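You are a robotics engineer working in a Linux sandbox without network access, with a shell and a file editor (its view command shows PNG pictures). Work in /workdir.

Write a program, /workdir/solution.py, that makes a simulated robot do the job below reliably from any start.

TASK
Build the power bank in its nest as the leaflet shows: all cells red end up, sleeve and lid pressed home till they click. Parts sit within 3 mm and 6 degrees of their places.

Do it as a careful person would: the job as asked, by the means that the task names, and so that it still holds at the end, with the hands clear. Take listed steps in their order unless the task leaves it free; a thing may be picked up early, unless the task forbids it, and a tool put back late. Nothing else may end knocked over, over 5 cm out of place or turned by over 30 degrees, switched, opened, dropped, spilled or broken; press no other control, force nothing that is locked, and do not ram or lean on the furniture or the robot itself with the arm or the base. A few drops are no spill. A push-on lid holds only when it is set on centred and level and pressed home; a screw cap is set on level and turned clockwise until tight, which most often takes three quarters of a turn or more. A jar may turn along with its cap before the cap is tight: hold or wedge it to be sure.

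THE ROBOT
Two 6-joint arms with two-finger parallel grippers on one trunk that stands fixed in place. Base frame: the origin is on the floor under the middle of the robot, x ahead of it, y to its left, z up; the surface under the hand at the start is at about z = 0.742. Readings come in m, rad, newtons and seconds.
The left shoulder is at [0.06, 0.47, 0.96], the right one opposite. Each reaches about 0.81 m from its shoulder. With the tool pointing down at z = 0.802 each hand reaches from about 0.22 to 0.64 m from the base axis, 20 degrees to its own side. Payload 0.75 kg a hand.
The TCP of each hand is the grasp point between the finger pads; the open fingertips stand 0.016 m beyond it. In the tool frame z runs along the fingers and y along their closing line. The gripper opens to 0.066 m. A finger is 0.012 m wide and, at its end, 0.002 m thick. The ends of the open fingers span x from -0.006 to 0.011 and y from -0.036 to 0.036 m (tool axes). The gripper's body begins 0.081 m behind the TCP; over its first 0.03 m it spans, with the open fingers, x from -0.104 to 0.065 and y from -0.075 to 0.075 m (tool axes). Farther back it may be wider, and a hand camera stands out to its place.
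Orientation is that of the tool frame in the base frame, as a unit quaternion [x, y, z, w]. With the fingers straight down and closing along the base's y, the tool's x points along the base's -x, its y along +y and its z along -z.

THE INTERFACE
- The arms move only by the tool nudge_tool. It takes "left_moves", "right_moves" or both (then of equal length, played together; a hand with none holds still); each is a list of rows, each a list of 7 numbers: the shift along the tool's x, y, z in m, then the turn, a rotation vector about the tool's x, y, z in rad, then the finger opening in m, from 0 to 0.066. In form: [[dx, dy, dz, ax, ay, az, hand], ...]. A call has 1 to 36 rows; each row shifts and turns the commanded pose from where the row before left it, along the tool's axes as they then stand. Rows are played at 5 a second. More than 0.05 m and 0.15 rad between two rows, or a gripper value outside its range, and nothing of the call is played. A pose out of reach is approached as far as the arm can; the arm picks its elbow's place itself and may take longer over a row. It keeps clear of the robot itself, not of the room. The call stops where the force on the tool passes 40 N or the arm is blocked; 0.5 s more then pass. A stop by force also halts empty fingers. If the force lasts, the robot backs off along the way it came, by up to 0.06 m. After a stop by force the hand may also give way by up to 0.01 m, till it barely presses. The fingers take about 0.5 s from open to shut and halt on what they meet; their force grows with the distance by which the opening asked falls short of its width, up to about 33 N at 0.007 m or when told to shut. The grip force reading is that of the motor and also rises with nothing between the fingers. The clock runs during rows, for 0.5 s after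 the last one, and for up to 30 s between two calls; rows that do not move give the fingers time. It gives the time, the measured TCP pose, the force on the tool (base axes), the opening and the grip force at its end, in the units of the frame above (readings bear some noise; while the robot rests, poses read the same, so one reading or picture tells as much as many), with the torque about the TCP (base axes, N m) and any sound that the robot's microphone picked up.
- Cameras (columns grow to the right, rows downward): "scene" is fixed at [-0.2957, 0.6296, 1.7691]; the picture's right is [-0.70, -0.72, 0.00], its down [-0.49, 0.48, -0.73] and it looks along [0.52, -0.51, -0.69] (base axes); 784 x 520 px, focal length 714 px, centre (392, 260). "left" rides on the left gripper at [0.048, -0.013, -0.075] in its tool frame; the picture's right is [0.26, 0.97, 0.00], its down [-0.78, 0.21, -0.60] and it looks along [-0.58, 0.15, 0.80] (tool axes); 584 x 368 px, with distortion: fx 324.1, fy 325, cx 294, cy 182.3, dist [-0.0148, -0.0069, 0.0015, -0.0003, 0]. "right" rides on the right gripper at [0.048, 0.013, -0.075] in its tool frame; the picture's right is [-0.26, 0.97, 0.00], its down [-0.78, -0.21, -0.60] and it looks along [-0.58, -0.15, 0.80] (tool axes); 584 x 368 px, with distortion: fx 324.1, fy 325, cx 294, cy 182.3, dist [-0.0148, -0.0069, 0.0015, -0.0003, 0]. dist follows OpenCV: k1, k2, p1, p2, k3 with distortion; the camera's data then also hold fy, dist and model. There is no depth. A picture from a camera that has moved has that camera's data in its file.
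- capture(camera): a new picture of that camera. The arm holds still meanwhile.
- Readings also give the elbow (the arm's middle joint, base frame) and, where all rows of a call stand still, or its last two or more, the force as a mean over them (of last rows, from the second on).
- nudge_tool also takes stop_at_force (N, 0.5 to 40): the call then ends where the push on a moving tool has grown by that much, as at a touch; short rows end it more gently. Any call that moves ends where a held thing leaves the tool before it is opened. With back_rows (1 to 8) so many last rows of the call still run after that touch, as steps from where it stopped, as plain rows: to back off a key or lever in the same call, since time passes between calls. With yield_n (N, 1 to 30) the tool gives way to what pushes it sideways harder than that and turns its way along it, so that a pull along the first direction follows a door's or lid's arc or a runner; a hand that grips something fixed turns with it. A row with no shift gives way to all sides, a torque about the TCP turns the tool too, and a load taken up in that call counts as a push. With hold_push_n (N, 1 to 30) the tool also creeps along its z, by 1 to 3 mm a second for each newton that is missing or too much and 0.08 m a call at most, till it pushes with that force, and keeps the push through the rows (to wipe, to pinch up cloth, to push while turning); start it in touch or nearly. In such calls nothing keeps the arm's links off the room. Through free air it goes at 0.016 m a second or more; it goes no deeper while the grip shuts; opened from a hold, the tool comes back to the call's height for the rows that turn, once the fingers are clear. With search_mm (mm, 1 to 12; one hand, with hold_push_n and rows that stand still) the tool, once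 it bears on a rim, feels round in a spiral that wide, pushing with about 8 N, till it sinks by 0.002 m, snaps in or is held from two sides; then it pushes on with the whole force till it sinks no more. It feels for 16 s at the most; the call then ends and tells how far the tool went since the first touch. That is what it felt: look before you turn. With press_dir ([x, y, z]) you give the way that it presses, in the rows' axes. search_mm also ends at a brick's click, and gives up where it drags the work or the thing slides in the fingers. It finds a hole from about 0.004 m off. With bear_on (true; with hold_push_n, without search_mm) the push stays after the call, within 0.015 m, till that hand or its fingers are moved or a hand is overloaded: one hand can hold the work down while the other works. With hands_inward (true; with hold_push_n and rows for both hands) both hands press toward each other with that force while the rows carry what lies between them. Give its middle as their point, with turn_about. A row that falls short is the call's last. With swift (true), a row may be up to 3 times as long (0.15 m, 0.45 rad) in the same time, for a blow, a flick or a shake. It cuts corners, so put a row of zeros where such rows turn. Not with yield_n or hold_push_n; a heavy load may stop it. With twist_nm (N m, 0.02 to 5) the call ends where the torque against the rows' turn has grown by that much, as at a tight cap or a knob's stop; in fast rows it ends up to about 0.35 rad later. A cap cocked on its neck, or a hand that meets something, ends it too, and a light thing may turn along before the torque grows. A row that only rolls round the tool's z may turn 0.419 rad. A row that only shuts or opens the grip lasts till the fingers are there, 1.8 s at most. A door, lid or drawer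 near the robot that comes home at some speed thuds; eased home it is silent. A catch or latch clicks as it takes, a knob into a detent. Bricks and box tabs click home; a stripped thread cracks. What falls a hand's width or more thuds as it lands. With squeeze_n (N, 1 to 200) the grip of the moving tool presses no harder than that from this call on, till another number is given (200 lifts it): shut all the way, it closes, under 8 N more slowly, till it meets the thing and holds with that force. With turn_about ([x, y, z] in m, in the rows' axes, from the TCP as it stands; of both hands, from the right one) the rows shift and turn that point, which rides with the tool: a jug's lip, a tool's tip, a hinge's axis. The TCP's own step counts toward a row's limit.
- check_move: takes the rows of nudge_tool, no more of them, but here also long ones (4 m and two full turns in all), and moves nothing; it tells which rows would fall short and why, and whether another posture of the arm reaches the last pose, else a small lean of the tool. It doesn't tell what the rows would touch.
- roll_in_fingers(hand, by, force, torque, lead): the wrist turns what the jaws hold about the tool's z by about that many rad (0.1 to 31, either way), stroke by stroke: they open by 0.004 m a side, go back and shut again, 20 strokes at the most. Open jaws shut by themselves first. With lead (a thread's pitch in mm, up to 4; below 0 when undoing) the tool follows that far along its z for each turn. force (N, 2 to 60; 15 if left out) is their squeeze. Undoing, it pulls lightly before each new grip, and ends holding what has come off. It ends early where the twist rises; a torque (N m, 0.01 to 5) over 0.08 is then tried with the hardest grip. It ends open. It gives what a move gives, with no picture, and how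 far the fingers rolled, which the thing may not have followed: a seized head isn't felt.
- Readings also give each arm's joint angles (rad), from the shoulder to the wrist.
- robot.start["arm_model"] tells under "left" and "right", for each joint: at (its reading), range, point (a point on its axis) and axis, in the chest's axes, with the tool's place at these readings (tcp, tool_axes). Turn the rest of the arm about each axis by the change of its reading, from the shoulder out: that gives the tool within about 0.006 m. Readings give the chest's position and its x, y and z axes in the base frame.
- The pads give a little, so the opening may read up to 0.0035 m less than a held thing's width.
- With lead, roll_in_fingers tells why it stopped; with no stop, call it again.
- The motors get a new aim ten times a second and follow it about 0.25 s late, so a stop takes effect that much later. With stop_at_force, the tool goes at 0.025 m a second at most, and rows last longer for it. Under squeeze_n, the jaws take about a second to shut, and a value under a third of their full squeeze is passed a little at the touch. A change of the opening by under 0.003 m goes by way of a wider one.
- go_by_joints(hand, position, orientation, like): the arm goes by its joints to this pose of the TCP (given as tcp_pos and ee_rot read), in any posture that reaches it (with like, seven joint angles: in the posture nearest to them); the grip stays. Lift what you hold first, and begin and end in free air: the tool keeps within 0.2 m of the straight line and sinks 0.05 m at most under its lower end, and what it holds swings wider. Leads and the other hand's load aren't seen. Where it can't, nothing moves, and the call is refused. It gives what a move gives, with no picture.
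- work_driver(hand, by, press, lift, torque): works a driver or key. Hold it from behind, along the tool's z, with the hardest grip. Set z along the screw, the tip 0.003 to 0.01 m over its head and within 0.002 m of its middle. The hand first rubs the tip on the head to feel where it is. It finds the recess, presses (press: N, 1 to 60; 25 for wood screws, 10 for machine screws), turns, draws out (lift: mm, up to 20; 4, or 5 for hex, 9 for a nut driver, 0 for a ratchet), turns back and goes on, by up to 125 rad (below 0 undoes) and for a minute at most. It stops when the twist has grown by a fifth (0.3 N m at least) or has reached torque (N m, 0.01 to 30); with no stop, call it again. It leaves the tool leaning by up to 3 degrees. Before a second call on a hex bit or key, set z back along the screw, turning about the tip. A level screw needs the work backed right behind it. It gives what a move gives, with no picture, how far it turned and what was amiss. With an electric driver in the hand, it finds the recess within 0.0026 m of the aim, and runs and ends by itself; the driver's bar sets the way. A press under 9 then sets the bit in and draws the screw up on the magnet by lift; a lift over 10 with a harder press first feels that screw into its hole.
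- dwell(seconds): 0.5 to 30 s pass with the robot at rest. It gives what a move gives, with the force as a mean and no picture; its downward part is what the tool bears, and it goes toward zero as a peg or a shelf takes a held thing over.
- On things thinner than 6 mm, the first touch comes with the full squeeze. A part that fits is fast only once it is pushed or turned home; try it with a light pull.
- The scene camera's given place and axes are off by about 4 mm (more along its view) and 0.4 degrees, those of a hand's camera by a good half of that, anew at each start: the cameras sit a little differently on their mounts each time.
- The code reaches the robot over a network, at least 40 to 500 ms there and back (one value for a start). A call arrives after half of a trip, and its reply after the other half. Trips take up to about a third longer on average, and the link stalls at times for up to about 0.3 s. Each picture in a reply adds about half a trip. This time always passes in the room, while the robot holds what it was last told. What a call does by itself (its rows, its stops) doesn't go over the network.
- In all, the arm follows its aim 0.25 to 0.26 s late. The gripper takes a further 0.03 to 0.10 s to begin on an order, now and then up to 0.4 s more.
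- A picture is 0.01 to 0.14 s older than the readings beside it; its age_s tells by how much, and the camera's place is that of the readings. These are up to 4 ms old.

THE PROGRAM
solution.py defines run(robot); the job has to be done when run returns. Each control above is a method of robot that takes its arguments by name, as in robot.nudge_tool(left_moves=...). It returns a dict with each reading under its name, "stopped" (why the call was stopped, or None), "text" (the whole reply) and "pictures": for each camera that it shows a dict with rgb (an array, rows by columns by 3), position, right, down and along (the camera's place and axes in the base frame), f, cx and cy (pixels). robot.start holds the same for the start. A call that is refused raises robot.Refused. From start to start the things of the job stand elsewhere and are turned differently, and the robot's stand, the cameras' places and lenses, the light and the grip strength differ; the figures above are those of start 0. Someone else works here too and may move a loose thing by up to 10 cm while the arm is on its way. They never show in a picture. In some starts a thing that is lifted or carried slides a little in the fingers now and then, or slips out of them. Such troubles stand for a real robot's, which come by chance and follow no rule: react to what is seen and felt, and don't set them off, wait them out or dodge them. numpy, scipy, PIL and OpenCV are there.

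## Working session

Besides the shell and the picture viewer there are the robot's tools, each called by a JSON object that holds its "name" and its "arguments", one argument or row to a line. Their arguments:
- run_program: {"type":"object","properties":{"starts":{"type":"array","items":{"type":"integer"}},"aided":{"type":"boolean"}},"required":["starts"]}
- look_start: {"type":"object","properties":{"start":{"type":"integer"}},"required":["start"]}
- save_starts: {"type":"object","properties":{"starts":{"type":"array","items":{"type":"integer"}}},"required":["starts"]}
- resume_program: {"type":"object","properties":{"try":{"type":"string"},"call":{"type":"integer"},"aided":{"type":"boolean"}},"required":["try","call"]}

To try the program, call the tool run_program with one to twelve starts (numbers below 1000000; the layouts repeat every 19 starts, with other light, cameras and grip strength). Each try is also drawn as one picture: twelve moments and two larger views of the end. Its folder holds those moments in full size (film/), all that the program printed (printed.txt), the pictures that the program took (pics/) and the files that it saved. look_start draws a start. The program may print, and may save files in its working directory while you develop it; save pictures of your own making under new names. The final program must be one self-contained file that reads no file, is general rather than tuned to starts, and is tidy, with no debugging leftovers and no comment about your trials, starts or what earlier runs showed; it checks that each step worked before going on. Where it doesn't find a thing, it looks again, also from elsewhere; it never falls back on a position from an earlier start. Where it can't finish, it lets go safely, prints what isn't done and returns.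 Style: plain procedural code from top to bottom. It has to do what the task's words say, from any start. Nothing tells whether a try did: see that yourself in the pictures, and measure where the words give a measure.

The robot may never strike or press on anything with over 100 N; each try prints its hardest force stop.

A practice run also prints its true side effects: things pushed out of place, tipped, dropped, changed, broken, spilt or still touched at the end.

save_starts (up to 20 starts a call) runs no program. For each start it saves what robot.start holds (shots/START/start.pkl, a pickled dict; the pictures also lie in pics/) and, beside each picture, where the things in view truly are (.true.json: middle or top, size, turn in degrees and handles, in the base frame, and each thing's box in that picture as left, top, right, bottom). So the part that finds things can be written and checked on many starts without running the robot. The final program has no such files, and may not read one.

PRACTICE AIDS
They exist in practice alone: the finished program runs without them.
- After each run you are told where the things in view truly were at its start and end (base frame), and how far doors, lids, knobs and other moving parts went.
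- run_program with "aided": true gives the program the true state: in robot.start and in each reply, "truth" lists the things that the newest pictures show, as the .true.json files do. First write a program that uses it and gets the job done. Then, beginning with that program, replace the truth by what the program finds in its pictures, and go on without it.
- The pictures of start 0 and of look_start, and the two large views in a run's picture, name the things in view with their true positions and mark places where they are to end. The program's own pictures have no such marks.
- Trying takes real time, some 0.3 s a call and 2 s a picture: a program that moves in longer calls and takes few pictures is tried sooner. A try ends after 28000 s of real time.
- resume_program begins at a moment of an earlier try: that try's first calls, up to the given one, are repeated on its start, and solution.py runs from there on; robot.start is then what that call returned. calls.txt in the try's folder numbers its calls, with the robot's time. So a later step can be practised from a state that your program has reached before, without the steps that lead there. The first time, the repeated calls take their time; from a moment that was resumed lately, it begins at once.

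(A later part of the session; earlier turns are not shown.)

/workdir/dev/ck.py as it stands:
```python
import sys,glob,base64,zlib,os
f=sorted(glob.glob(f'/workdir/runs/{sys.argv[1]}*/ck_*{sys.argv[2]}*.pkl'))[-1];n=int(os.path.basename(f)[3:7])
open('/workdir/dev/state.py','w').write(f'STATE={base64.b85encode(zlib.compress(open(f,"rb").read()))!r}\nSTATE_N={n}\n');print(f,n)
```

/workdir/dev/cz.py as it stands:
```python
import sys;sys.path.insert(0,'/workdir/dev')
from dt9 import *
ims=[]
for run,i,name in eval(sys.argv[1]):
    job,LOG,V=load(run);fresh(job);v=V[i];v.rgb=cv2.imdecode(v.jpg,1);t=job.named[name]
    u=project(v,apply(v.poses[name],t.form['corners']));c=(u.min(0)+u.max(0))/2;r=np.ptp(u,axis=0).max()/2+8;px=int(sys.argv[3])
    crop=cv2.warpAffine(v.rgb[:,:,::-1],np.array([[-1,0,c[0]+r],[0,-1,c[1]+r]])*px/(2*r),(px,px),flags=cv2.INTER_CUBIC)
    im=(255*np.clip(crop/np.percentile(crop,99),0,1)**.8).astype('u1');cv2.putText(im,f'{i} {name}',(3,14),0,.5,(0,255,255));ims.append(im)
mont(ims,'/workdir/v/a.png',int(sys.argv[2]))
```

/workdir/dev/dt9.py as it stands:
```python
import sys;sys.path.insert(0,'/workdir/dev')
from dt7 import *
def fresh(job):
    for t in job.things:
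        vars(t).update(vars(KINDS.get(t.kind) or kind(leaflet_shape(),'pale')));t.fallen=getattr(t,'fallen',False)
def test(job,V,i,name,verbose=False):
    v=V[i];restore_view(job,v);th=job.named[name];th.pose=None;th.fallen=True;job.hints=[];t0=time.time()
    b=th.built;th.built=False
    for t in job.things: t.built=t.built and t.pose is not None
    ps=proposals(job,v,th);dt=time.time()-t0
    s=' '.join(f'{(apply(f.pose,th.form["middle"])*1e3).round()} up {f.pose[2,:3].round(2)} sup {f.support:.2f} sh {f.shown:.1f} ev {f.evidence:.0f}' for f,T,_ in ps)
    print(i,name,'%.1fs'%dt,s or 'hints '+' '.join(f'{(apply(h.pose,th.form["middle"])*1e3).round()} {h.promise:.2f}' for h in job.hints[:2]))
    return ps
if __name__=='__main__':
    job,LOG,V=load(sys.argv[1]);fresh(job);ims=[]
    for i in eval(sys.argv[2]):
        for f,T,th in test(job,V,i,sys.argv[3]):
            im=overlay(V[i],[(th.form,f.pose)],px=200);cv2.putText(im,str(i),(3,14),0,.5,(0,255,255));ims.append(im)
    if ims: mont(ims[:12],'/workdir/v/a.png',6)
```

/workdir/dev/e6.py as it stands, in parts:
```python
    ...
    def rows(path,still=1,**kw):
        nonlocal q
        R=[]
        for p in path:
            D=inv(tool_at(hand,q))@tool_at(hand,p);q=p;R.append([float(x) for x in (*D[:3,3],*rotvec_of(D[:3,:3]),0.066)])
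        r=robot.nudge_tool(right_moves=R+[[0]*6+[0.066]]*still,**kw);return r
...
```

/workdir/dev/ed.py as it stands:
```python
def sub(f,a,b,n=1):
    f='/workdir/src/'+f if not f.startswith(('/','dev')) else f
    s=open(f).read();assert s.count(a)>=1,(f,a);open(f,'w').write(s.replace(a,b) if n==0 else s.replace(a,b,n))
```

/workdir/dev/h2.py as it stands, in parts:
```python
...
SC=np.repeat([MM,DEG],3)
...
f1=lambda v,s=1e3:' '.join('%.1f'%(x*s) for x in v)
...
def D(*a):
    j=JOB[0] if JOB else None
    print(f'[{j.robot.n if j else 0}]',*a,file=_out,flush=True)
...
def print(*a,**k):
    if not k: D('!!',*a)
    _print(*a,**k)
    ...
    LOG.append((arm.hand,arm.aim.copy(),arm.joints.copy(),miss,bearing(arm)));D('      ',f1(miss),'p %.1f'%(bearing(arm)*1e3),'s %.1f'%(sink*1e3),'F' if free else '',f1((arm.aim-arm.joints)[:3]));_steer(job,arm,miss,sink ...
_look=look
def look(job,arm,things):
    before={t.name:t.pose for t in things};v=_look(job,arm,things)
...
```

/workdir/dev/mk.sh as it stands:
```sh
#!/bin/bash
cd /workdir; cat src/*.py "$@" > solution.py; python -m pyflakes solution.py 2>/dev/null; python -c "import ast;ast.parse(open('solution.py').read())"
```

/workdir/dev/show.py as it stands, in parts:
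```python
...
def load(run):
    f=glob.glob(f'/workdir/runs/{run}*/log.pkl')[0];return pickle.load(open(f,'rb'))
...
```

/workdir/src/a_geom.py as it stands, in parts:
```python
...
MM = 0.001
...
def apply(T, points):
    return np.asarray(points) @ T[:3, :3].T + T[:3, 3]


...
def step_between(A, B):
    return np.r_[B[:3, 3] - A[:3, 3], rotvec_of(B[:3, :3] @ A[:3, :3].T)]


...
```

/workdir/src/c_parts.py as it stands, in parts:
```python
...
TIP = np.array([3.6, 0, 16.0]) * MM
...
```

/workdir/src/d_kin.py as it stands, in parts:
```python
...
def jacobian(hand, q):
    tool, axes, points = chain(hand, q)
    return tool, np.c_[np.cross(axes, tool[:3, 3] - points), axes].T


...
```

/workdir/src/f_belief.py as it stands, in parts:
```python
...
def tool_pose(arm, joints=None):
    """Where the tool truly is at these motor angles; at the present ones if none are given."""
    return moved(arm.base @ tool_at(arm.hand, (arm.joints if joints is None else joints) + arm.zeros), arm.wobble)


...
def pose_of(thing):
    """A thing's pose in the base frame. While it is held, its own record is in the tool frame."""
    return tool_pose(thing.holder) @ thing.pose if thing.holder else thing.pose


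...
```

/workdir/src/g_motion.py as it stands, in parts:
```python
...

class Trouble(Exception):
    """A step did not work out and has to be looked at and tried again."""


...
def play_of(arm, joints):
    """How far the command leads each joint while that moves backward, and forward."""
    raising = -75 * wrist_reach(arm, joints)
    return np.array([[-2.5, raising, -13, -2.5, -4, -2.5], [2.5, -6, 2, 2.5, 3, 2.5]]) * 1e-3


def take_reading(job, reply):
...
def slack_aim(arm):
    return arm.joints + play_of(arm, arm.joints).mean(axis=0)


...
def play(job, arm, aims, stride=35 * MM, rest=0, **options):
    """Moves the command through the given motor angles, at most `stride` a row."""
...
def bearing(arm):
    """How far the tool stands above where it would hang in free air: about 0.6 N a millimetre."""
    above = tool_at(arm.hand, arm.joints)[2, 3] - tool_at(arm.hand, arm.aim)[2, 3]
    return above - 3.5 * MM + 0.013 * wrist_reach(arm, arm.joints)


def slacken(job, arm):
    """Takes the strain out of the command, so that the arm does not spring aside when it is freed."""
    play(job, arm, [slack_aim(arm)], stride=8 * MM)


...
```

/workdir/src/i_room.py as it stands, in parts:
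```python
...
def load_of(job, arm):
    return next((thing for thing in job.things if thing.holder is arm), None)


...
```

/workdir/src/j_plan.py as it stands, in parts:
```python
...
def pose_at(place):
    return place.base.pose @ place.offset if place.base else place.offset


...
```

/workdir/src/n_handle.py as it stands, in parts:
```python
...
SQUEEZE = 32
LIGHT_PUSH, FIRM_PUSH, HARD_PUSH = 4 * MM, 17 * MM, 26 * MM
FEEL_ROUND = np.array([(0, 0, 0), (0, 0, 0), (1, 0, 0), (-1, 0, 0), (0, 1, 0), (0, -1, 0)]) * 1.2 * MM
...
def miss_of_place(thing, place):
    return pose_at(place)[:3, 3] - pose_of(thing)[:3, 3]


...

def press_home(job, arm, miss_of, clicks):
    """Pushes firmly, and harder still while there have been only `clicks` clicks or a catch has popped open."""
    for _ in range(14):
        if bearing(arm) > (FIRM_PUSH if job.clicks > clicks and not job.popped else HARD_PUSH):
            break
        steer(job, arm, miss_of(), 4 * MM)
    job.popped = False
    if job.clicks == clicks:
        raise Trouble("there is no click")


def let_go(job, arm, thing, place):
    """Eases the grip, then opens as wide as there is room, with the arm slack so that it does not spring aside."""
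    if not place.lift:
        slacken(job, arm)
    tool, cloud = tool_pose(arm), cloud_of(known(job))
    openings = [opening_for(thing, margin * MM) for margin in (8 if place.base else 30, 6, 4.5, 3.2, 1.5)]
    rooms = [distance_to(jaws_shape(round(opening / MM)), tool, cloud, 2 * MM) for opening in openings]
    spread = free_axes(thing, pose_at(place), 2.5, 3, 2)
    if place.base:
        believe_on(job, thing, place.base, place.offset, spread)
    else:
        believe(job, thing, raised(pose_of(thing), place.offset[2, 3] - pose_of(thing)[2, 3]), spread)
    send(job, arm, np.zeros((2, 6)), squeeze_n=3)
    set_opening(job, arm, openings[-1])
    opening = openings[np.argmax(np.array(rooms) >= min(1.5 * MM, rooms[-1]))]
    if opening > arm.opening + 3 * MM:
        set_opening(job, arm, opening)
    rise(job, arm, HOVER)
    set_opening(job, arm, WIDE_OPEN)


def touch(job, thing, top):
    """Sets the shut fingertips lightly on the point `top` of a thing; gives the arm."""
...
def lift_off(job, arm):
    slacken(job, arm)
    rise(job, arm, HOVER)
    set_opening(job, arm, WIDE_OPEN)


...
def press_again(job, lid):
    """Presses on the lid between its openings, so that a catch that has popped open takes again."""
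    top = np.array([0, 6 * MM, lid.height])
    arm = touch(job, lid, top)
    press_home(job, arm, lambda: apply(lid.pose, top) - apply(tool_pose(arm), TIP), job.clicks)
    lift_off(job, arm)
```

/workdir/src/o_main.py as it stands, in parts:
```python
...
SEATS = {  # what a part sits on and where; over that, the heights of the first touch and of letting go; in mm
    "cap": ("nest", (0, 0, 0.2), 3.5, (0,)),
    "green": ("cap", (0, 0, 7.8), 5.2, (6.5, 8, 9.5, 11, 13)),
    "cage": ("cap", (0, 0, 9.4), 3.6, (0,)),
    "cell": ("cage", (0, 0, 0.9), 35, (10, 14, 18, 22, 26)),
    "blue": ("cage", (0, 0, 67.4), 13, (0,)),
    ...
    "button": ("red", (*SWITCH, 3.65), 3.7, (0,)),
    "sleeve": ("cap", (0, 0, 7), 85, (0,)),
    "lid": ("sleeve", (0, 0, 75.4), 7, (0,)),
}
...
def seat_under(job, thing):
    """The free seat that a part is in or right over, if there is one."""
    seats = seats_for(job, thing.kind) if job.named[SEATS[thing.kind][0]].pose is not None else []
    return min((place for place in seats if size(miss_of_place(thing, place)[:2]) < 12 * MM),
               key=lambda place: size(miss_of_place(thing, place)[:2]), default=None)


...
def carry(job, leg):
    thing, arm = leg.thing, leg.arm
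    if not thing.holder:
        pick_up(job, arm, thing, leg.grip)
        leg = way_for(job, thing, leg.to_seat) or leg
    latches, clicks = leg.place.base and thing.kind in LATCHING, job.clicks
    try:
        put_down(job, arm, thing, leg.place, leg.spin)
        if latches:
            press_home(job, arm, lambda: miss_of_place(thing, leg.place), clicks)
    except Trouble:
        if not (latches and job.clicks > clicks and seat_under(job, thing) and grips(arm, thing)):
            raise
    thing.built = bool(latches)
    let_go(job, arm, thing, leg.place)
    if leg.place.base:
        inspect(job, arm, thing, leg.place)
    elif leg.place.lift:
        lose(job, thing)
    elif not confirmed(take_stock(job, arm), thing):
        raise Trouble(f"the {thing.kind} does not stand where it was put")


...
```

View /workdir/v/a.png

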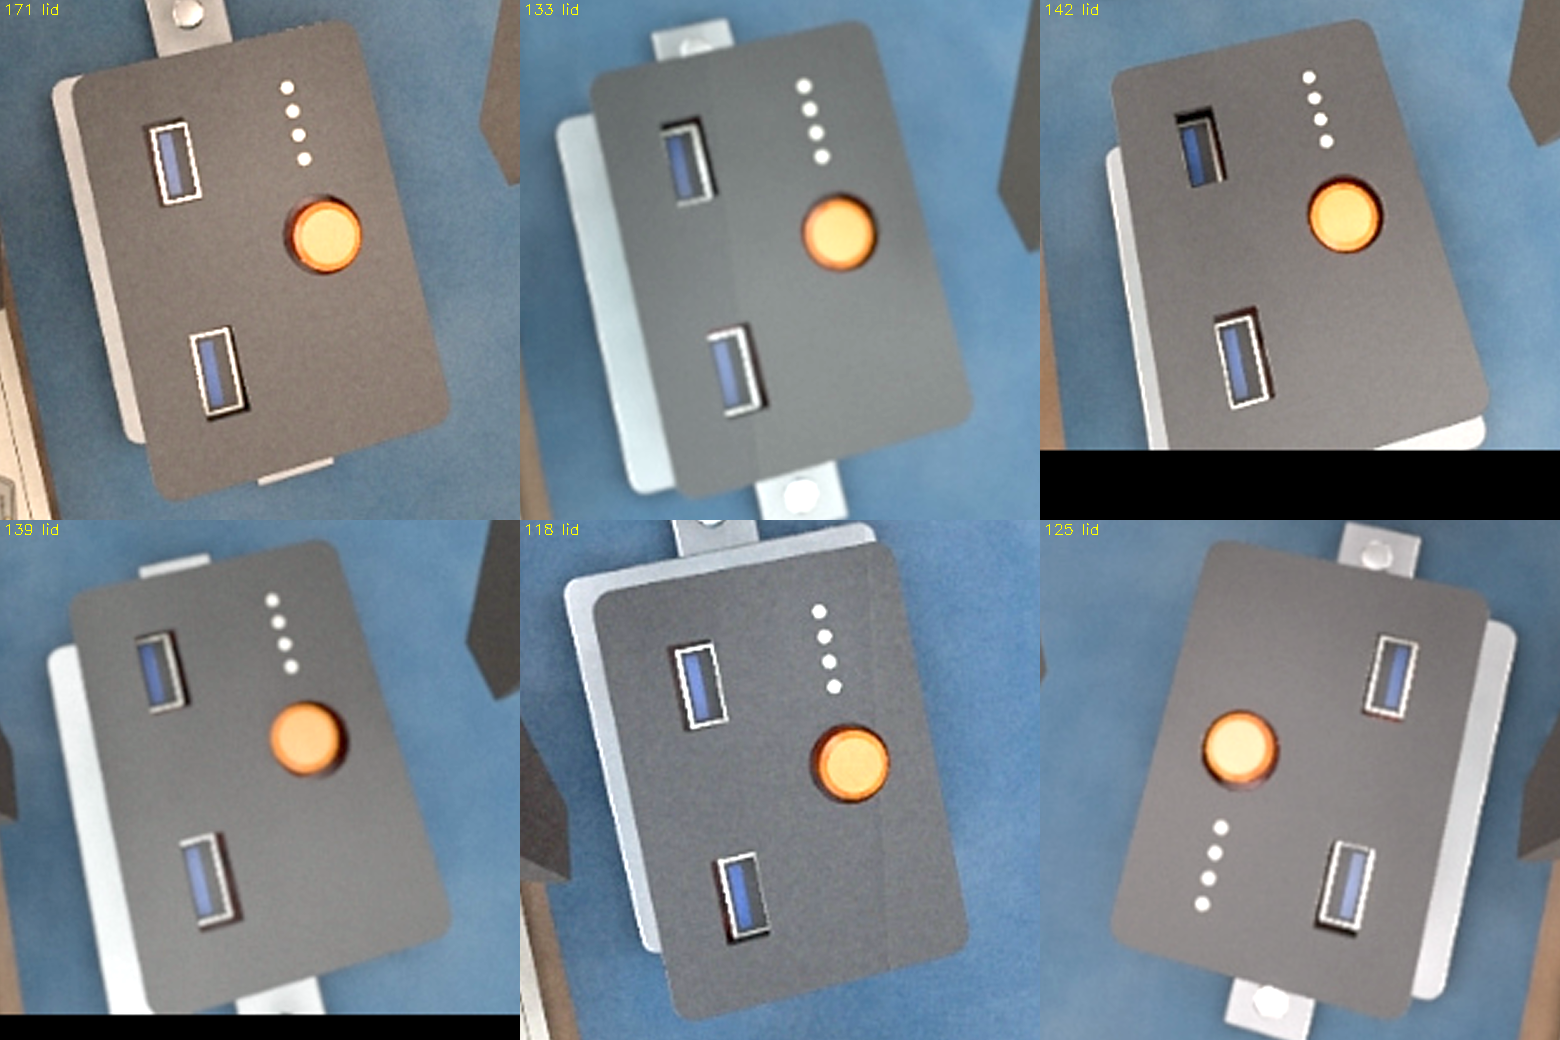

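```bash
cd /workdir; python dev/cz.py "[('030_start2',23,'lid'),('030_start2',24,'lid'),('031_start4',27,'lid'),('031_start4',28,'lid')]" 2 640
```

```text
(no output)
```

View /workdir/v/a.png

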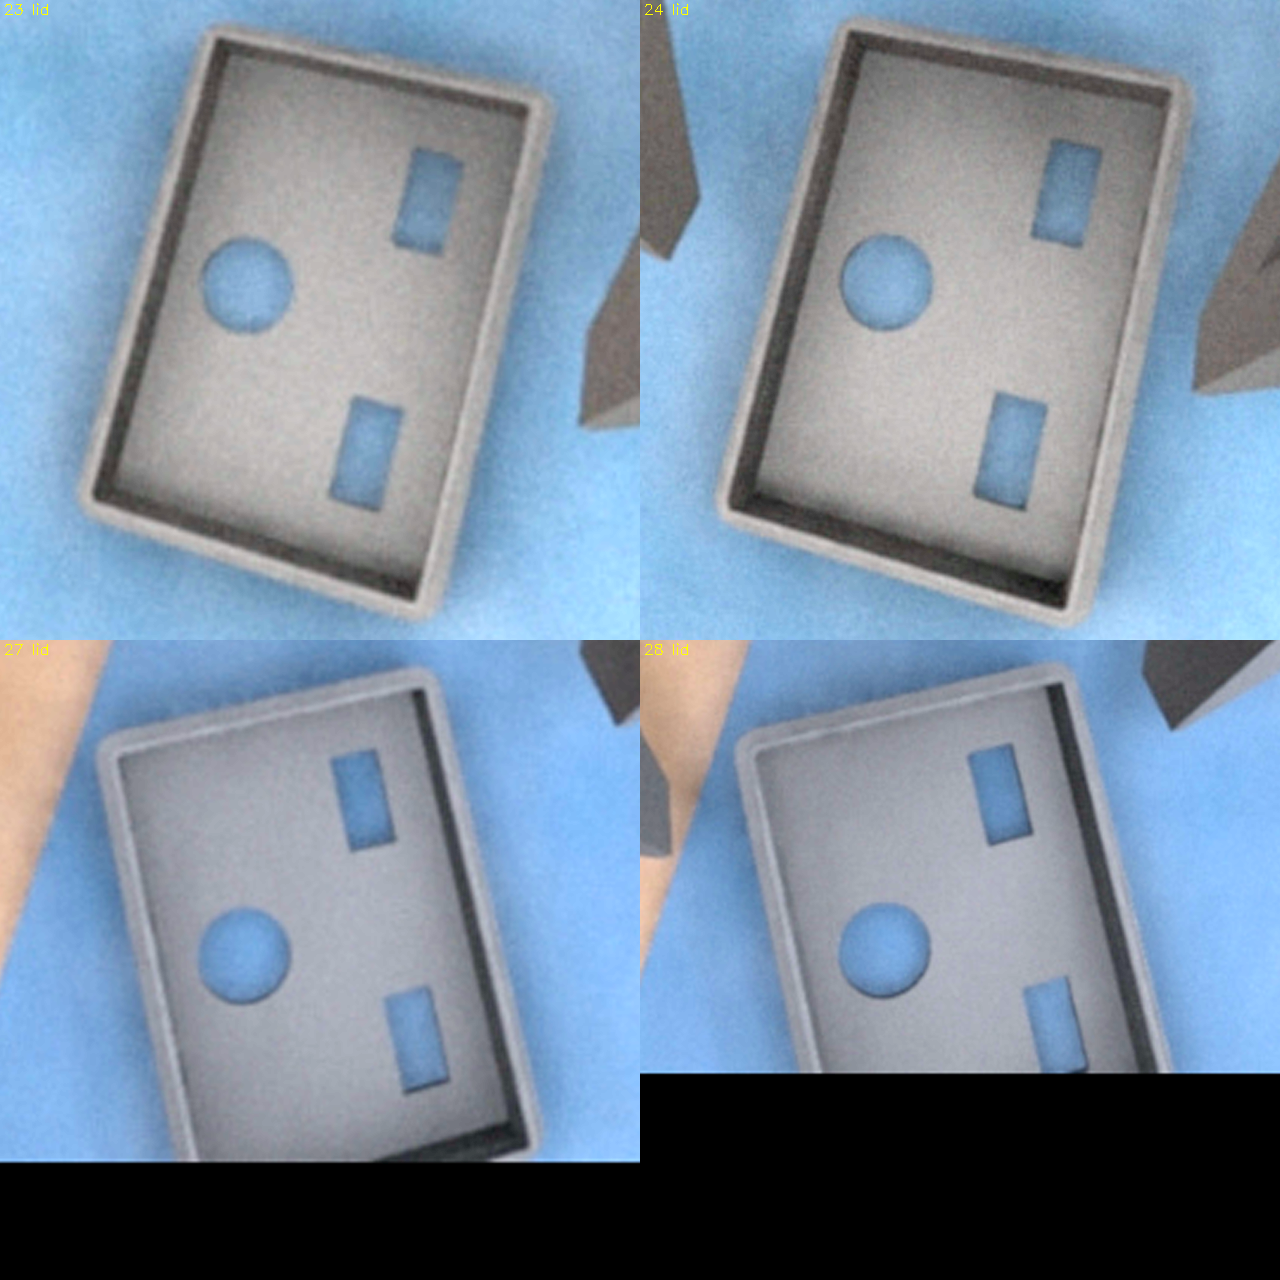

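```bash
cd /workdir; ls runs/035_start14/ck* | tail -3; grep -B7 -A7 "heard pop" runs/035_start8/dbg.txt | cut -c1-120; python dev/ck.py 035_start14 0770; cat > dev/x5.py <<'E'
ROWS=[]
def note(job,arm,tag=''):
    r=job.robot.dwell(seconds=0.6);take_reading(job,r)
    W=np.r_[r[arm.hand+'_wrist_force'],r[arm.hand+'_moment']];_,J=jacobian(arm.hand,arm.joints)
    ROWS.append((arm.aim-arm.joints,J.T@W))
    print(tag,'tip',f1(apply(tool_pose(arm),TIP)-T0[0]),'lead',f1(arm.aim-arm.joints),'F',f1(W[:3],1),'tau',' '.join('%.2f'%x for x in J.T@W),'p %.1f'%(bearing(arm)*1e3),SUM[-1:])
T0=[0]
def build_in(job,sort): return False
def finish(job):
    lid=job.named['lid'];top=np.array([0,6*MM,lid.height]);T0[0]=apply(lid.pose,top)
    arm=touch(job,lid,top);note(job,arm,'touch');print(arm.hand,arm.joints)
    slacken(job,arm);note(job,arm,'slack')
    _,J=jacobian(arm.hand,arm.joints);print('J^T z',J[2])
    for k in range(6):
        play(job,arm,[arm.aim-J[2]*0.012],stride=8*MM);note(job,arm,'down')
    slacken(job,arm);note(job,arm,'slack')
    lift_off(job,arm);note(job,arm,'free')
    for j in range(6):
        for s in (1,-1):
            d=np.zeros(6);d[j]=s*0.04;play(job,arm,[arm.aim+d]);note(job,arm,f'j{j}')
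    pickle.dump(ROWS,open('rows.pkl','wb'))
E
dev/mk.sh dev/h2.py dev/state.py dev/x5.py
```

```text
runs/035_start14/ck_0722.pkl
runs/035_start14/ck_0770.pkl
runs/035_start14/ck_0771.pkl
[718]        -1.3 0.8 -1.2 p 3.9 s 0.1  -5.2 -5.5 11.0
[719]        -1.2 0.8 -1.2 p 4.0 s 0.0  -5.6 -8.1 16.2
[720]   at 1.0 -0.5 1.3 -0.6 0.0 0.2 lift 0.0 p 4.0
[720]        -1.0 0.5 -1.3 p 4.0 s 4.0  -7.4 -5.4 9.8
[721]    heard snap
[721]        -0.6 0.0 -0.3 p 7.0 s 4.0  -8.5 -0.9 11.1
[722]        -0.7 0.3 -0.2 p 10.9 s 4.0  -8.5 5.5 11.7
[723]    heard pop
[723]        -1.0 0.6 -0.1 p 14.7 s 4.0  -9.0 9.6 16.1
[724]        -1.6 1.1 0.0 p 18.5 s 4.0  -9.2 16.0 16.1
[725]    heard snap
[732]   look125l: nest 0.99/0.2/0.0 lid 0.76/1.0/0.5
[733] !! The power bank is built; sleeve and lid have clicked.
[733] !! cap green slide cage c3 c2 c6 c4 c1 c5 blue red button sleeve <snap> lid~ lid <snap> <pop> <snap> | calls 733 v
/workdir/runs/035_start14/ck_0770.pkl 770
```

{"name": "resume_program", "arguments": {
  "try": "035_start14",
  "call": 770
}}

```text
start 14: the program ran to its end; ended at 1100 s after 55 calls; force stops 0; side effects: none; picture: runs/036_start14/film.png
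truly, at the start (base frame, m): bottom cap middle [0.35, 0.066, 0.749], turned 158.0 degrees; green contact board middle [0.464, -0.172, 0.756], turned -91.0 degrees; cell cage middle [0.316, 0.276, 0.782], turned -110.0 degrees; cell middle [0.338, 0.376, 0.774], turned -140.0 degrees; cell middle [0.465, 0.305, 0.779], turned -50.0 degrees; cell middle [0.33, 0.205, 0.774], turned 128.0 degrees; cell middle [0.56, 0.248, 0.749], turned 87.0 degrees; cell middle [0.328, 0.153, 0.774], turned -123.0 degrees; cell middle [0.412, 0.063, 0.756], turned -12.0 degrees; blue contact board middle [0.463, -0.272, 0.759], turned -91.0 degrees; red control board middle [0.461, -0.372, 0.76], turned -91.0 degrees; power button middle [0.357, -0.181, 0.748], turned 125.0 degrees; sleeve middle [0.323, -0.094, 0.781], turned -55.0 degrees; port lid middle [0.35, -0.362, 0.749], turned 4.0 degrees; cell stand middle [0.465, 0.245, 0.753], turned -90.0 degrees; leaflet middle [0.622, -0.008, 0.873], turned -92.0 degrees
truly, at the end (base frame, m): bottom cap middle [0.45, 0.0, 0.755], turned -90.0 degrees; red control board middle [0.45, 0.0, 0.836], turned -90.0 degrees; power button middle [0.438, 0.001, 0.84], turned 0.0 degrees; sleeve middle [0.451, 0.0, 0.795], turned -90.0 degrees; port lid middle [0.451, 0.0, 0.837], turned -90.0 degrees; leaflet middle [0.622, -0.008, 0.873], turned -92.0 degrees; cell stand middle [0.465, 0.245, 0.753], turned -90.0 degrees; board rest middle [0.463, -0.272, 0.748], turned -91.0 degrees; charger middle [0.293, -0.675, 0.753], turned -90.0 degrees; cable box middle [0.39, -0.675, 0.749], turned -92.0 degrees
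 1.73 0.16 1.09 0.00 p -11.4 []
J^T z [-0.   -0.61 -0.37 -0.05 -0.08 -0.  ]
down tip -1.5 -4.2 3.4 lead 6.2 -13.8 2.2 -3.9 -2.5 2.8 F -0.8 0.5 3.1 tau -0.10 -1.94 -1.03 -0.16 -0.23 -0.01 p -4.8 []
down tip -1.0 -3.9 2.0 lead 5.4 -8.1 4.4 -1.9 2.7 5.0 F 0.9 -0.4 7.1 tau 0.14 -4.15 -2.63 -0.28 -0.44 0.03 p 0.0 []
down tip -0.8 -3.9 1.8 lead 5.0 -1.1 7.7 1.0 5.9 5.7 F -0.9 1.1 11.2 tau 0.03 -6.71 -3.76 -0.64 -0.64 -0.07 p 5.8 []
down tip -0.6 -4.1 1.6 lead 4.1 6.1 10.2 7.3 10.3 1.9 F 5.5 -3.8 13.3 tau 0.89 -8.35 -6.43 -0.68 -1.80 0.01 p 11.7 []
down tip -0.7 -3.9 1.6 lead 2.5 13.1 14.5 13.7 9.1 -1.5 F -1.0 0.4 14.0 tau -0.24 -8.69 -5.15 -0.72 -1.14 0.04 p 17.7 []
down tip -0.8 -3.8 1.4 lead 2.3 20.1 19.0 14.4 9.2 -1.7 F 0.5 0.0 18.1 tau 0.27 -11.12 -6.86 -0.95 -1.54 -0.03 p 23.5 []
slack tip -0.9 -4.2 2.3 lead 2.7 -21.2 -2.9 -9.9 -1.7 12.7 F 5.7 -4.0 1.2 tau 1.02 -1.10 -2.12 -0.19 -1.04 -0.10 p -11.5 []
free tip -1.9 -4.8 47.2 lead 2.5 -39.8 -9.7 -0.8 -1.3 2.2 F 2.6 -4.1 -5.2 tau -0.35 2.79 0.64 0.18 -0.50 0.07 p -24.9 []
j0 tip 17.4 11.5 49.1 lead 1.3 -37.7 -7.5 -1.2 -2.1 5.2 F 0.6 -1.2 -5.5 tau -0.10 3.02 1.51 0.16 -0.04 -0.03 p -22.9 []
j0 tip -1.7 -6.0 49.8 lead 3.9 -38.3 -4.6 -2.4 -2.9 0.4 F 1.9 -3.0 -3.3 tau -0.35 1.80 0.34 0.14 -0.33 0.12 p -22.3 []
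j1 tip -2.0 -4.5 40.0 lead 3.0 -15.1 -2.0 -5.9 -7.5 8.4 F -9.9 9.4 -0.2 tau -0.81 0.69 3.38 0.22 2.16 -0.02 p -7.7 []
j1 tip -1.2 -5.8 48.8 lead 3.3 -41.2 -2.0 -4.0 -4.7 1.4 F 12.3 -13.2 -3.0 tau 0.45 1.23 -3.13 -0.11 -2.55 0.06 p -23.3 []
j2 tip -8.3 0.9 35.9 lead 3.1 -39.1 -0.5 -1.9 -1.6 2.6 F 12.5 -12.1 -2.8 tau 1.05 0.72 -3.47 -0.23 -2.72 -0.04 p -20.8 []
j2 tip -2.4 -5.0 48.6 lead 3.6 -37.3 -9.0 -3.1 -3.6 3.3 F 3.8 -4.1 -4.0 tau 0.04 2.36 0.31 0.17 -0.41 0.07 p -23.6 []
j3 tip 1.5 -0.1 47.2 lead 3.3 -36.2 -8.0 -3.6 -4.9 2.5 F 0.0 0.0 -5.7 tau 0.12 3.14 1.85 0.17 0.14 -0.05 p -22.5 []
j3 tip -1.4 -5.1 50.3 lead 3.4 -35.8 -6.7 -6.2 -3.2 3.8 F 4.1 -4.1 -3.3 tau 0.25 1.77 -0.16 0.21 -0.69 0.09 p -21.9 []
j4 tip -6.3 -2.4 48.8 lead 3.5 -35.1 -5.5 -7.1 7.7 5.2 F 6.6 -6.7 -3.7 tau 0.62 1.41 -1.36 -0.03 -1.76 -0.04 p -19.9 []
j4 tip -2.2 -5.0 51.8 lead 3.3 -33.4 -5.6 -4.8 -8.8 3.2 F 4.2 -4.1 -1.7 tau 0.24 1.06 -0.53 0.09 -0.57 0.04 p -20.4 []
j5 tip -1.6 -5.4 52.6 lead 3.6 -32.5 -5.7 -5.6 -4.7 8.8 F 2.0 -1.8 -2.6 tau 0.16 1.73 0.58 0.02 0.02 -0.07 p -19.6 []
j5 tip -1.2 -5.9 53.3 lead 3.6 -32.5 -4.3 -4.0 -3.7 -1.7 F 0.6 -0.6 -3.5 tau 0.08 1.94 0.97 0.30 -0.03 0.08 p -18.9 []
left []
 | calls 825 views 1 cpu 3
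```

```bash
cd /workdir; head -5 runs/036_start14/printed.txt; head -30 runs/036_start14/dbg.txt | cut -c1-140; python - <<'E'
import pickle,numpy as np
R=pickle.load(open('/workdir/runs/036_start14/rows.pkl','rb'));L=np.array([r[0] for r in R]);T=np.array([r[1] for r in R])
for j in range(6):
    p=np.polyfit(L[:,j],T[:,j],1);print(j,p.round(2),np.std(T[:,j]-np.polyval(p,L[:,j])).round(2))
E
```

```text
touch tip 0.8 -1.8 2.0 lead -0.6 -7.1 13.6 -2.7 4.2 4.3 F 8.0 -5.9 9.2 tau 1.17 -6.22 -5.91 -0.44 -2.12 0.08 p 4.1 []
left [-0.78  0.7   1.29 -0.43  0.7  -2.3 ]
slack tip 0.6 -2.1 3.0 lead 1.5 -21.4 -2.3 -6.0 -4.7 5.0 F -5.5 5.5 1.0 tau -0.29 -0.00 1.73 0.16 1.09 0.00 p -11.4 []
J^T z [-0.   -0.61 -0.37 -0.05 -0.08 -0.  ]
down tip -1.5 -4.2 3.4 lead 6.2 -13.8 2.2 -3.9 -2.5 2.8 F -0.8 0.5 3.1 tau -0.10 -1.94 -1.03 -0.16 -0.23 -0.01 p -4.8 []
[773]   look0l: nest 0.99/0.2/0.0 stand 1.00/0.3/0.2
[774]        2.5 0.7 -14.0 p -4.1 s 8.0  6.5 -9.9 -3.2
[775]        1.6 -0.1 -4.8 p -5.3 s 8.0  6.9 -12.2 -0.4
[776]        -1.8 0.9 -2.5 p 0.4 s 3.6  3.9 -5.2 2.0
[777]        -3.8 2.1 -2.2 p 3.8 s 0.2  -2.4 -5.7 12.1
[778]        -2.3 2.2 -2.0 p 3.7 s 0.3  -1.9 -7.8 14.7
[779]        -2.0 2.1 -1.9 p 3.9 s 0.1  -1.6 -5.7 11.2
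[781] !! touch tip 0.8 -1.8 2.0 lead -0.6 -7.1 13.6 -2.7 4.2 4.3 F 8.0 -5.9 9.2 tau 1.17 -6.22 -5.91 -0.44 -2.12 0.08 p 4.1 []
[781] !! left [-0.78  0.7   1.29 -0.43  0.7  -2.3 ]
[783] !! slack tip 0.6 -2.1 3.0 lead 1.5 -21.4 -2.3 -6.0 -4.7 5.0 F -5.5 5.5 1.0 tau -0.29 -0.00 1.73 0.16 1.09 0.00 p -11.4 []
[783] !! J^T z [-0.   -0.61 -0.37 -0.05 -0.08 -0.  ]
[785] !! down tip -1.5 -4.2 3.4 lead 6.2 -13.8 2.2 -3.9 -2.5 2.8 F -0.8 0.5 3.1 tau -0.10 -1.94 -1.03 -0.16 -0.23 -0.01 p -4.8 []
[787] !! down tip -1.0 -3.9 2.0 lead 5.4 -8.1 4.4 -1.9 2.7 5.0 F 0.9 -0.4 7.1 tau 0.14 -4.15 -2.63 -0.28 -0.44 0.03 p 0.0 []
[789] !! down tip -0.8 -3.9 1.8 lead 5.0 -1.1 7.7 1.0 5.9 5.7 F -0.9 1.1 11.2 tau 0.03 -6.71 -3.76 -0.64 -0.64 -0.07 p 5.8 []
[791] !! down tip -0.6 -4.1 1.6 lead 4.1 6.1 10.2 7.3 10.3 1.9 F 5.5 -3.8 13.3 tau 0.89 -8.35 -6.43 -0.68 -1.80 0.01 p 11.7 []
[793] !! down tip -0.7 -3.9 1.6 lead 2.5 13.1 14.5 13.7 9.1 -1.5 F -1.0 0.4 14.0 tau -0.24 -8.69 -5.15 -0.72 -1.14 0.04 p 17.7 []
[795] !! down tip -0.8 -3.8 1.4 lead 2.3 20.1 19.0 14.4 9.2 -1.7 F 0.5 0.0 18.1 tau 0.27 -11.12 -6.86 -0.95 -1.54 -0.03 p 23.5 []
[797] !! slack tip -0.9 -4.2 2.3 lead 2.7 -21.2 -2.9 -9.9 -1.7 12.7 F 5.7 -4.0 1.2 tau 1.02 -1.10 -2.12 -0.19 -1.04 -0.10 p -11.5 []
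[801] !! free tip -1.9 -4.8 47.2 lead 2.5 -39.8 -9.7 -0.8 -1.3 2.2 F 2.6 -4.1 -5.2 tau -0.35 2.79 0.64 0.18 -0.50 0.07 p -24.9 []
[803] !! j0 tip 17.4 11.5 49.1 lead 1.3 -37.7 -7.5 -1.2 -2.1 5.2 F 0.6 -1.2 -5.5 tau -0.10 3.02 1.51 0.16 -0.04 -0.03 p -22.9 []
[805] !! j0 tip -1.7 -6.0 49.8 lead 3.9 -38.3 -4.6 -2.4 -2.9 0.4 F 1.9 -3.0 -3.3 tau -0.35 1.80 0.34 0.14 -0.33 0.12 p -22.3 []
[807] !! j1 tip -2.0 -4.5 40.0 lead 3.0 -15.1 -2.0 -5.9 -7.5 8.4 F -9.9 9.4 -0.2 tau -0.81 0.69 3.38 0.22 2.16 -0.02 p -7.7 []
[809] !! j1 tip -1.2 -5.8 48.8 lead 3.3 -41.2 -2.0 -4.0 -4.7 1.4 F 12.3 -13.2 -3.0 tau 0.45 1.23 -3.13 -0.11 -2.55 0.06 p -23.3 []
[811] !! j2 tip -8.3 0.9 35.9 lead 3.1 -39.1 -0.5 -1.9 -1.6 2.6 F 12.5 -12.1 -2.8 tau 1.05 0.72 -3.47 -0.23 -2.72 -0.04 p -20.8 []
[813] !! j2 tip -2.4 -5.0 48.6 lead 3.6 -37.3 -9.0 -3.1 -3.6 3.3 F 3.8 -4.1 -4.0 tau 0.04 2.36 0.31 0.17 -0.41 0.07 p -23.6 []
[815] !! j3 tip 1.5 -0.1 47.2 lead 3.3 -36.2 -8.0 -3.6 -4.9 2.5 F 0.0 0.0 -5.7 tau 0.12 3.14 1.85 0.17 0.14 -0.05 p -22.5 []
[817] !! j3 tip -1.4 -5.1 50.3 lead 3.4 -35.8 -6.7 -6.2 -3.2 3.8 F 4.1 -4.1 -3.3 tau 0.25 1.77 -0.16 0.21 -0.69 0.09 p -21.9 []
[819] !! j4 tip -6.3 -2.4 48.8 lead 3.5 -35.1 -5.5 -7.1 7.7 5.2 F 6.6 -6.7 -3.7 tau 0.62 1.41 -1.36 -0.03 -1.76 -0.04 p -19.9 []
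[821] !! j4 tip -2.2 -5.0 51.8 lead 3.3 -33.4 -5.6 -4.8 -8.8 3.2 F 4.2 -4.1 -1.7 tau 0.24 1.06 -0.53 0.09 -0.57 0.04 p -20.4 []
[823] !! j5 tip -1.6 -5.4 52.6 lead 3.6 -32.5 -5.7 -5.6 -4.7 8.8 F 2.0 -1.8 -2.6 tau 0.16 1.73 0.58 0.02 0.02 -0.07 p -19.6 []
0 [-70.62   0.42] 0.48
1 [-222.98   -6.06] 1.17
2 [-298.85   -1.48] 1.5
3 [-45.19  -0.2 ] 0.23
4 [-102.26   -0.73] 0.95
5 [-9.97  0.05] 0.05
```

```bash
cd /workdir; cat > /tmp/e.py <<'E'
import sys,re;sys.path.insert(0,'/workdir/dev')
from ed import sub
sub('g_motion.py','''def slacken(job, arm):''','''def bear_down(job, arm, force):
    """Pushes straight down with about this force beyond the friction. A command that is merely lowered
    would push outward just as hard, so each joint is strained by its share of an upright force."""
    per_newton = -jacobian(arm.hand, arm.joints)[1][2] / STIFFNESS
    friction = np.ptp(play_of(arm, arm.joints)[:, 1]) / 2 / per_newton[1] + 0.5 * arm.drag / MM
    play(job, arm, [slack_aim(arm) + (friction + force) * per_newton], stride=5 * MM)


def slacken(job, arm):''')
sub('g_motion.py','''class Trouble(Exception):''','''STIFFNESS = np.array([220, 220, 300, 60, 100, 10])  # of the joints, in N m per rad


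class Trouble(Exception):''')
s=open('src/n_handle.py').read()
a=s.index('def press_home(');b=s.index('def let_go(')
s=s[:a]+'''def press_home(job, arm, clicks):
    """Pushes firmly, and harder still while there have been only `clicks` clicks or a catch has popped open."""
    for force in PUSHES:
        bear_down(job, arm, force)
        if force >= FIRM_PUSH and job.clicks > clicks and not job.popped:
            break
    job.popped = False
    if job.clicks == clicks:
        raise Trouble("there is no click")


'''+s[b:]
open('src/n_handle.py','w').write(s)
sub('n_handle.py','''LIGHT_PUSH, FIRM_PUSH, HARD_PUSH = 4 * MM, 17 * MM, 26 * MM''','''LIGHT_PUSH = 4 * MM
PUSHES, FIRM_PUSH = (1, 1.5, 2, 3.5, 5, 7, 9, 12, 15, 18, 20), 9''')
sub('n_handle.py','''    top = np.array([0, 6 * MM, lid.height])
    arm = touch(job, lid, top)
    press_home(job, arm, lambda: apply(lid.pose, top) - apply(tool_pose(arm), TIP), job.clicks)
''','''    arm = touch(job, lid, np.array([0, 6 * MM, lid.height]))
    press_home(job, arm, job.clicks)
''')
sub('o_main.py','press_home(job, arm, lambda: miss_of_place(thing, leg.place), clicks)','press_home(job, arm, clicks)')
sub('o_main.py','''(0, 0, 7), 85, (0,)),''','''(0, 0, 7), 85, (2,)),''')
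sub('o_main.py','''(0, 0, 75.4), 7, (0,)),''','''(0, 0, 75.4), 7, (2,)),''')
sub('n_handle.py','''    if not place.lift:
        slacken''','''    if not place.lift or thing.built:
        slacken''')
sub('dev/h2.py','''_look=look
''','''_bd=bear_down
def bear_down(job,arm,force):
    _bd(job,arm,force);t=load_of(job,arm);pl=t and t.kind in SEATS and seat_under(job,t)
    D('      push',force,f1(step_between(pose_at(pl),pose_of(t))/SC,1) if pl else f1(apply(tool_pose(arm),TIP)),'p %.1f'%(bearing(arm)*1e3),'F',f1(job.reply[arm.hand+'_wrist_force'],1),'lead',f1(arm.aim-arm.joints))
_look=look
''')
E
python /tmp/e.py; ls runs/035_start15/ck* | tail -9; python dev/ck.py 035_start15 0837; dev/mk.sh dev/h2.py dev/state.py
```

```text
runs/035_start15/ck_0837.pkl
runs/035_start15/ck_0881.pkl
runs/035_start15/ck_0903.pkl
runs/035_start15/ck_0949.pkl
runs/035_start15/ck_0976.pkl
runs/035_start15/ck_0997.pkl
runs/035_start15/ck_1062.pkl
runs/035_start15/ck_1063.pkl
runs/035_start15/ck_1064.pkl
/workdir/runs/035_start15/ck_0837.pkl 837
```

{"name": "resume_program", "arguments": {
  "try": "035_start15",
  "call": 837
}}

```text
start 15: the program ran to its end; ended at 1453 s after 112 calls; force stops 0; side effects: none; picture: runs/037_start15/film.png
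truly, at the start (base frame, m): bottom cap middle [0.389, 0.363, 0.749], turned -12.0 degrees; green contact board middle [0.515, -0.22, 0.756], turned -90.0 degrees; cell cage middle [0.365, 0.049, 0.782], turned 159.0 degrees; cell middle [0.381, 0.247, 0.774], turned 92.0 degrees; cell middle [0.359, 0.188, 0.774], turned 72.0 degrees; cell middle [0.506, 0.233, 0.779], turned -4.0 degrees; cell middle [0.545, 0.193, 0.774], turned -171.0 degrees; cell middle [0.342, 0.111, 0.774], turned -84.0 degrees; cell middle [0.499, -0.034, 0.781], turned -36.0 degrees; blue contact board middle [0.515, -0.32, 0.759], turned -90.0 degrees; red control board middle [0.515, -0.42, 0.76], turned -90.0 degrees; power button middle [0.39, -0.17, 0.748], turned -171.0 degrees; sleeve middle [0.357, -0.057, 0.781], turned -78.0 degrees; port lid middle [0.391, -0.242, 0.749], turned -57.0 degrees; cell stand middle [0.508, 0.214, 0.753], turned -84.0 degrees; board rest middle [0.515, -0.32, 0.748], turned -90.0 degrees
truly, at the end (base frame, m): bottom cap middle [0.5, -0.05, 0.755], turned 90.0 degrees; cell middle [0.489, -0.049, 0.791], turned -12.0 degrees; cell middle [0.511, -0.05, 0.791], turned 94.0 degrees; red control board middle [0.501, -0.049, 0.836], turned -90.0 degrees; power button middle [0.49, -0.049, 0.84], turned 105.0 degrees; sleeve middle [0.5, -0.05, 0.795], turned -90.0 degrees; port lid middle [0.5, -0.05, 0.837], turned -90.0 degrees; board rest middle [0.515, -0.32, 0.748], turned -90.0 degrees; charger middle [0.343, -0.725, 0.753], turned -90.0 degrees; boxed phone middle [0.22, -0.725, 0.75], turned -88.0 degrees; cable box middle [0.44, -0.725, 0.749], turned -92.0 degrees; cell stand middle [0.507, 0.213, 0.753], turned -84.0 degrees
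Setback: there is no click.
left []
lid lid~ lid <snap> <pop> <snap> | calls 949 views 16 cpu 11
```

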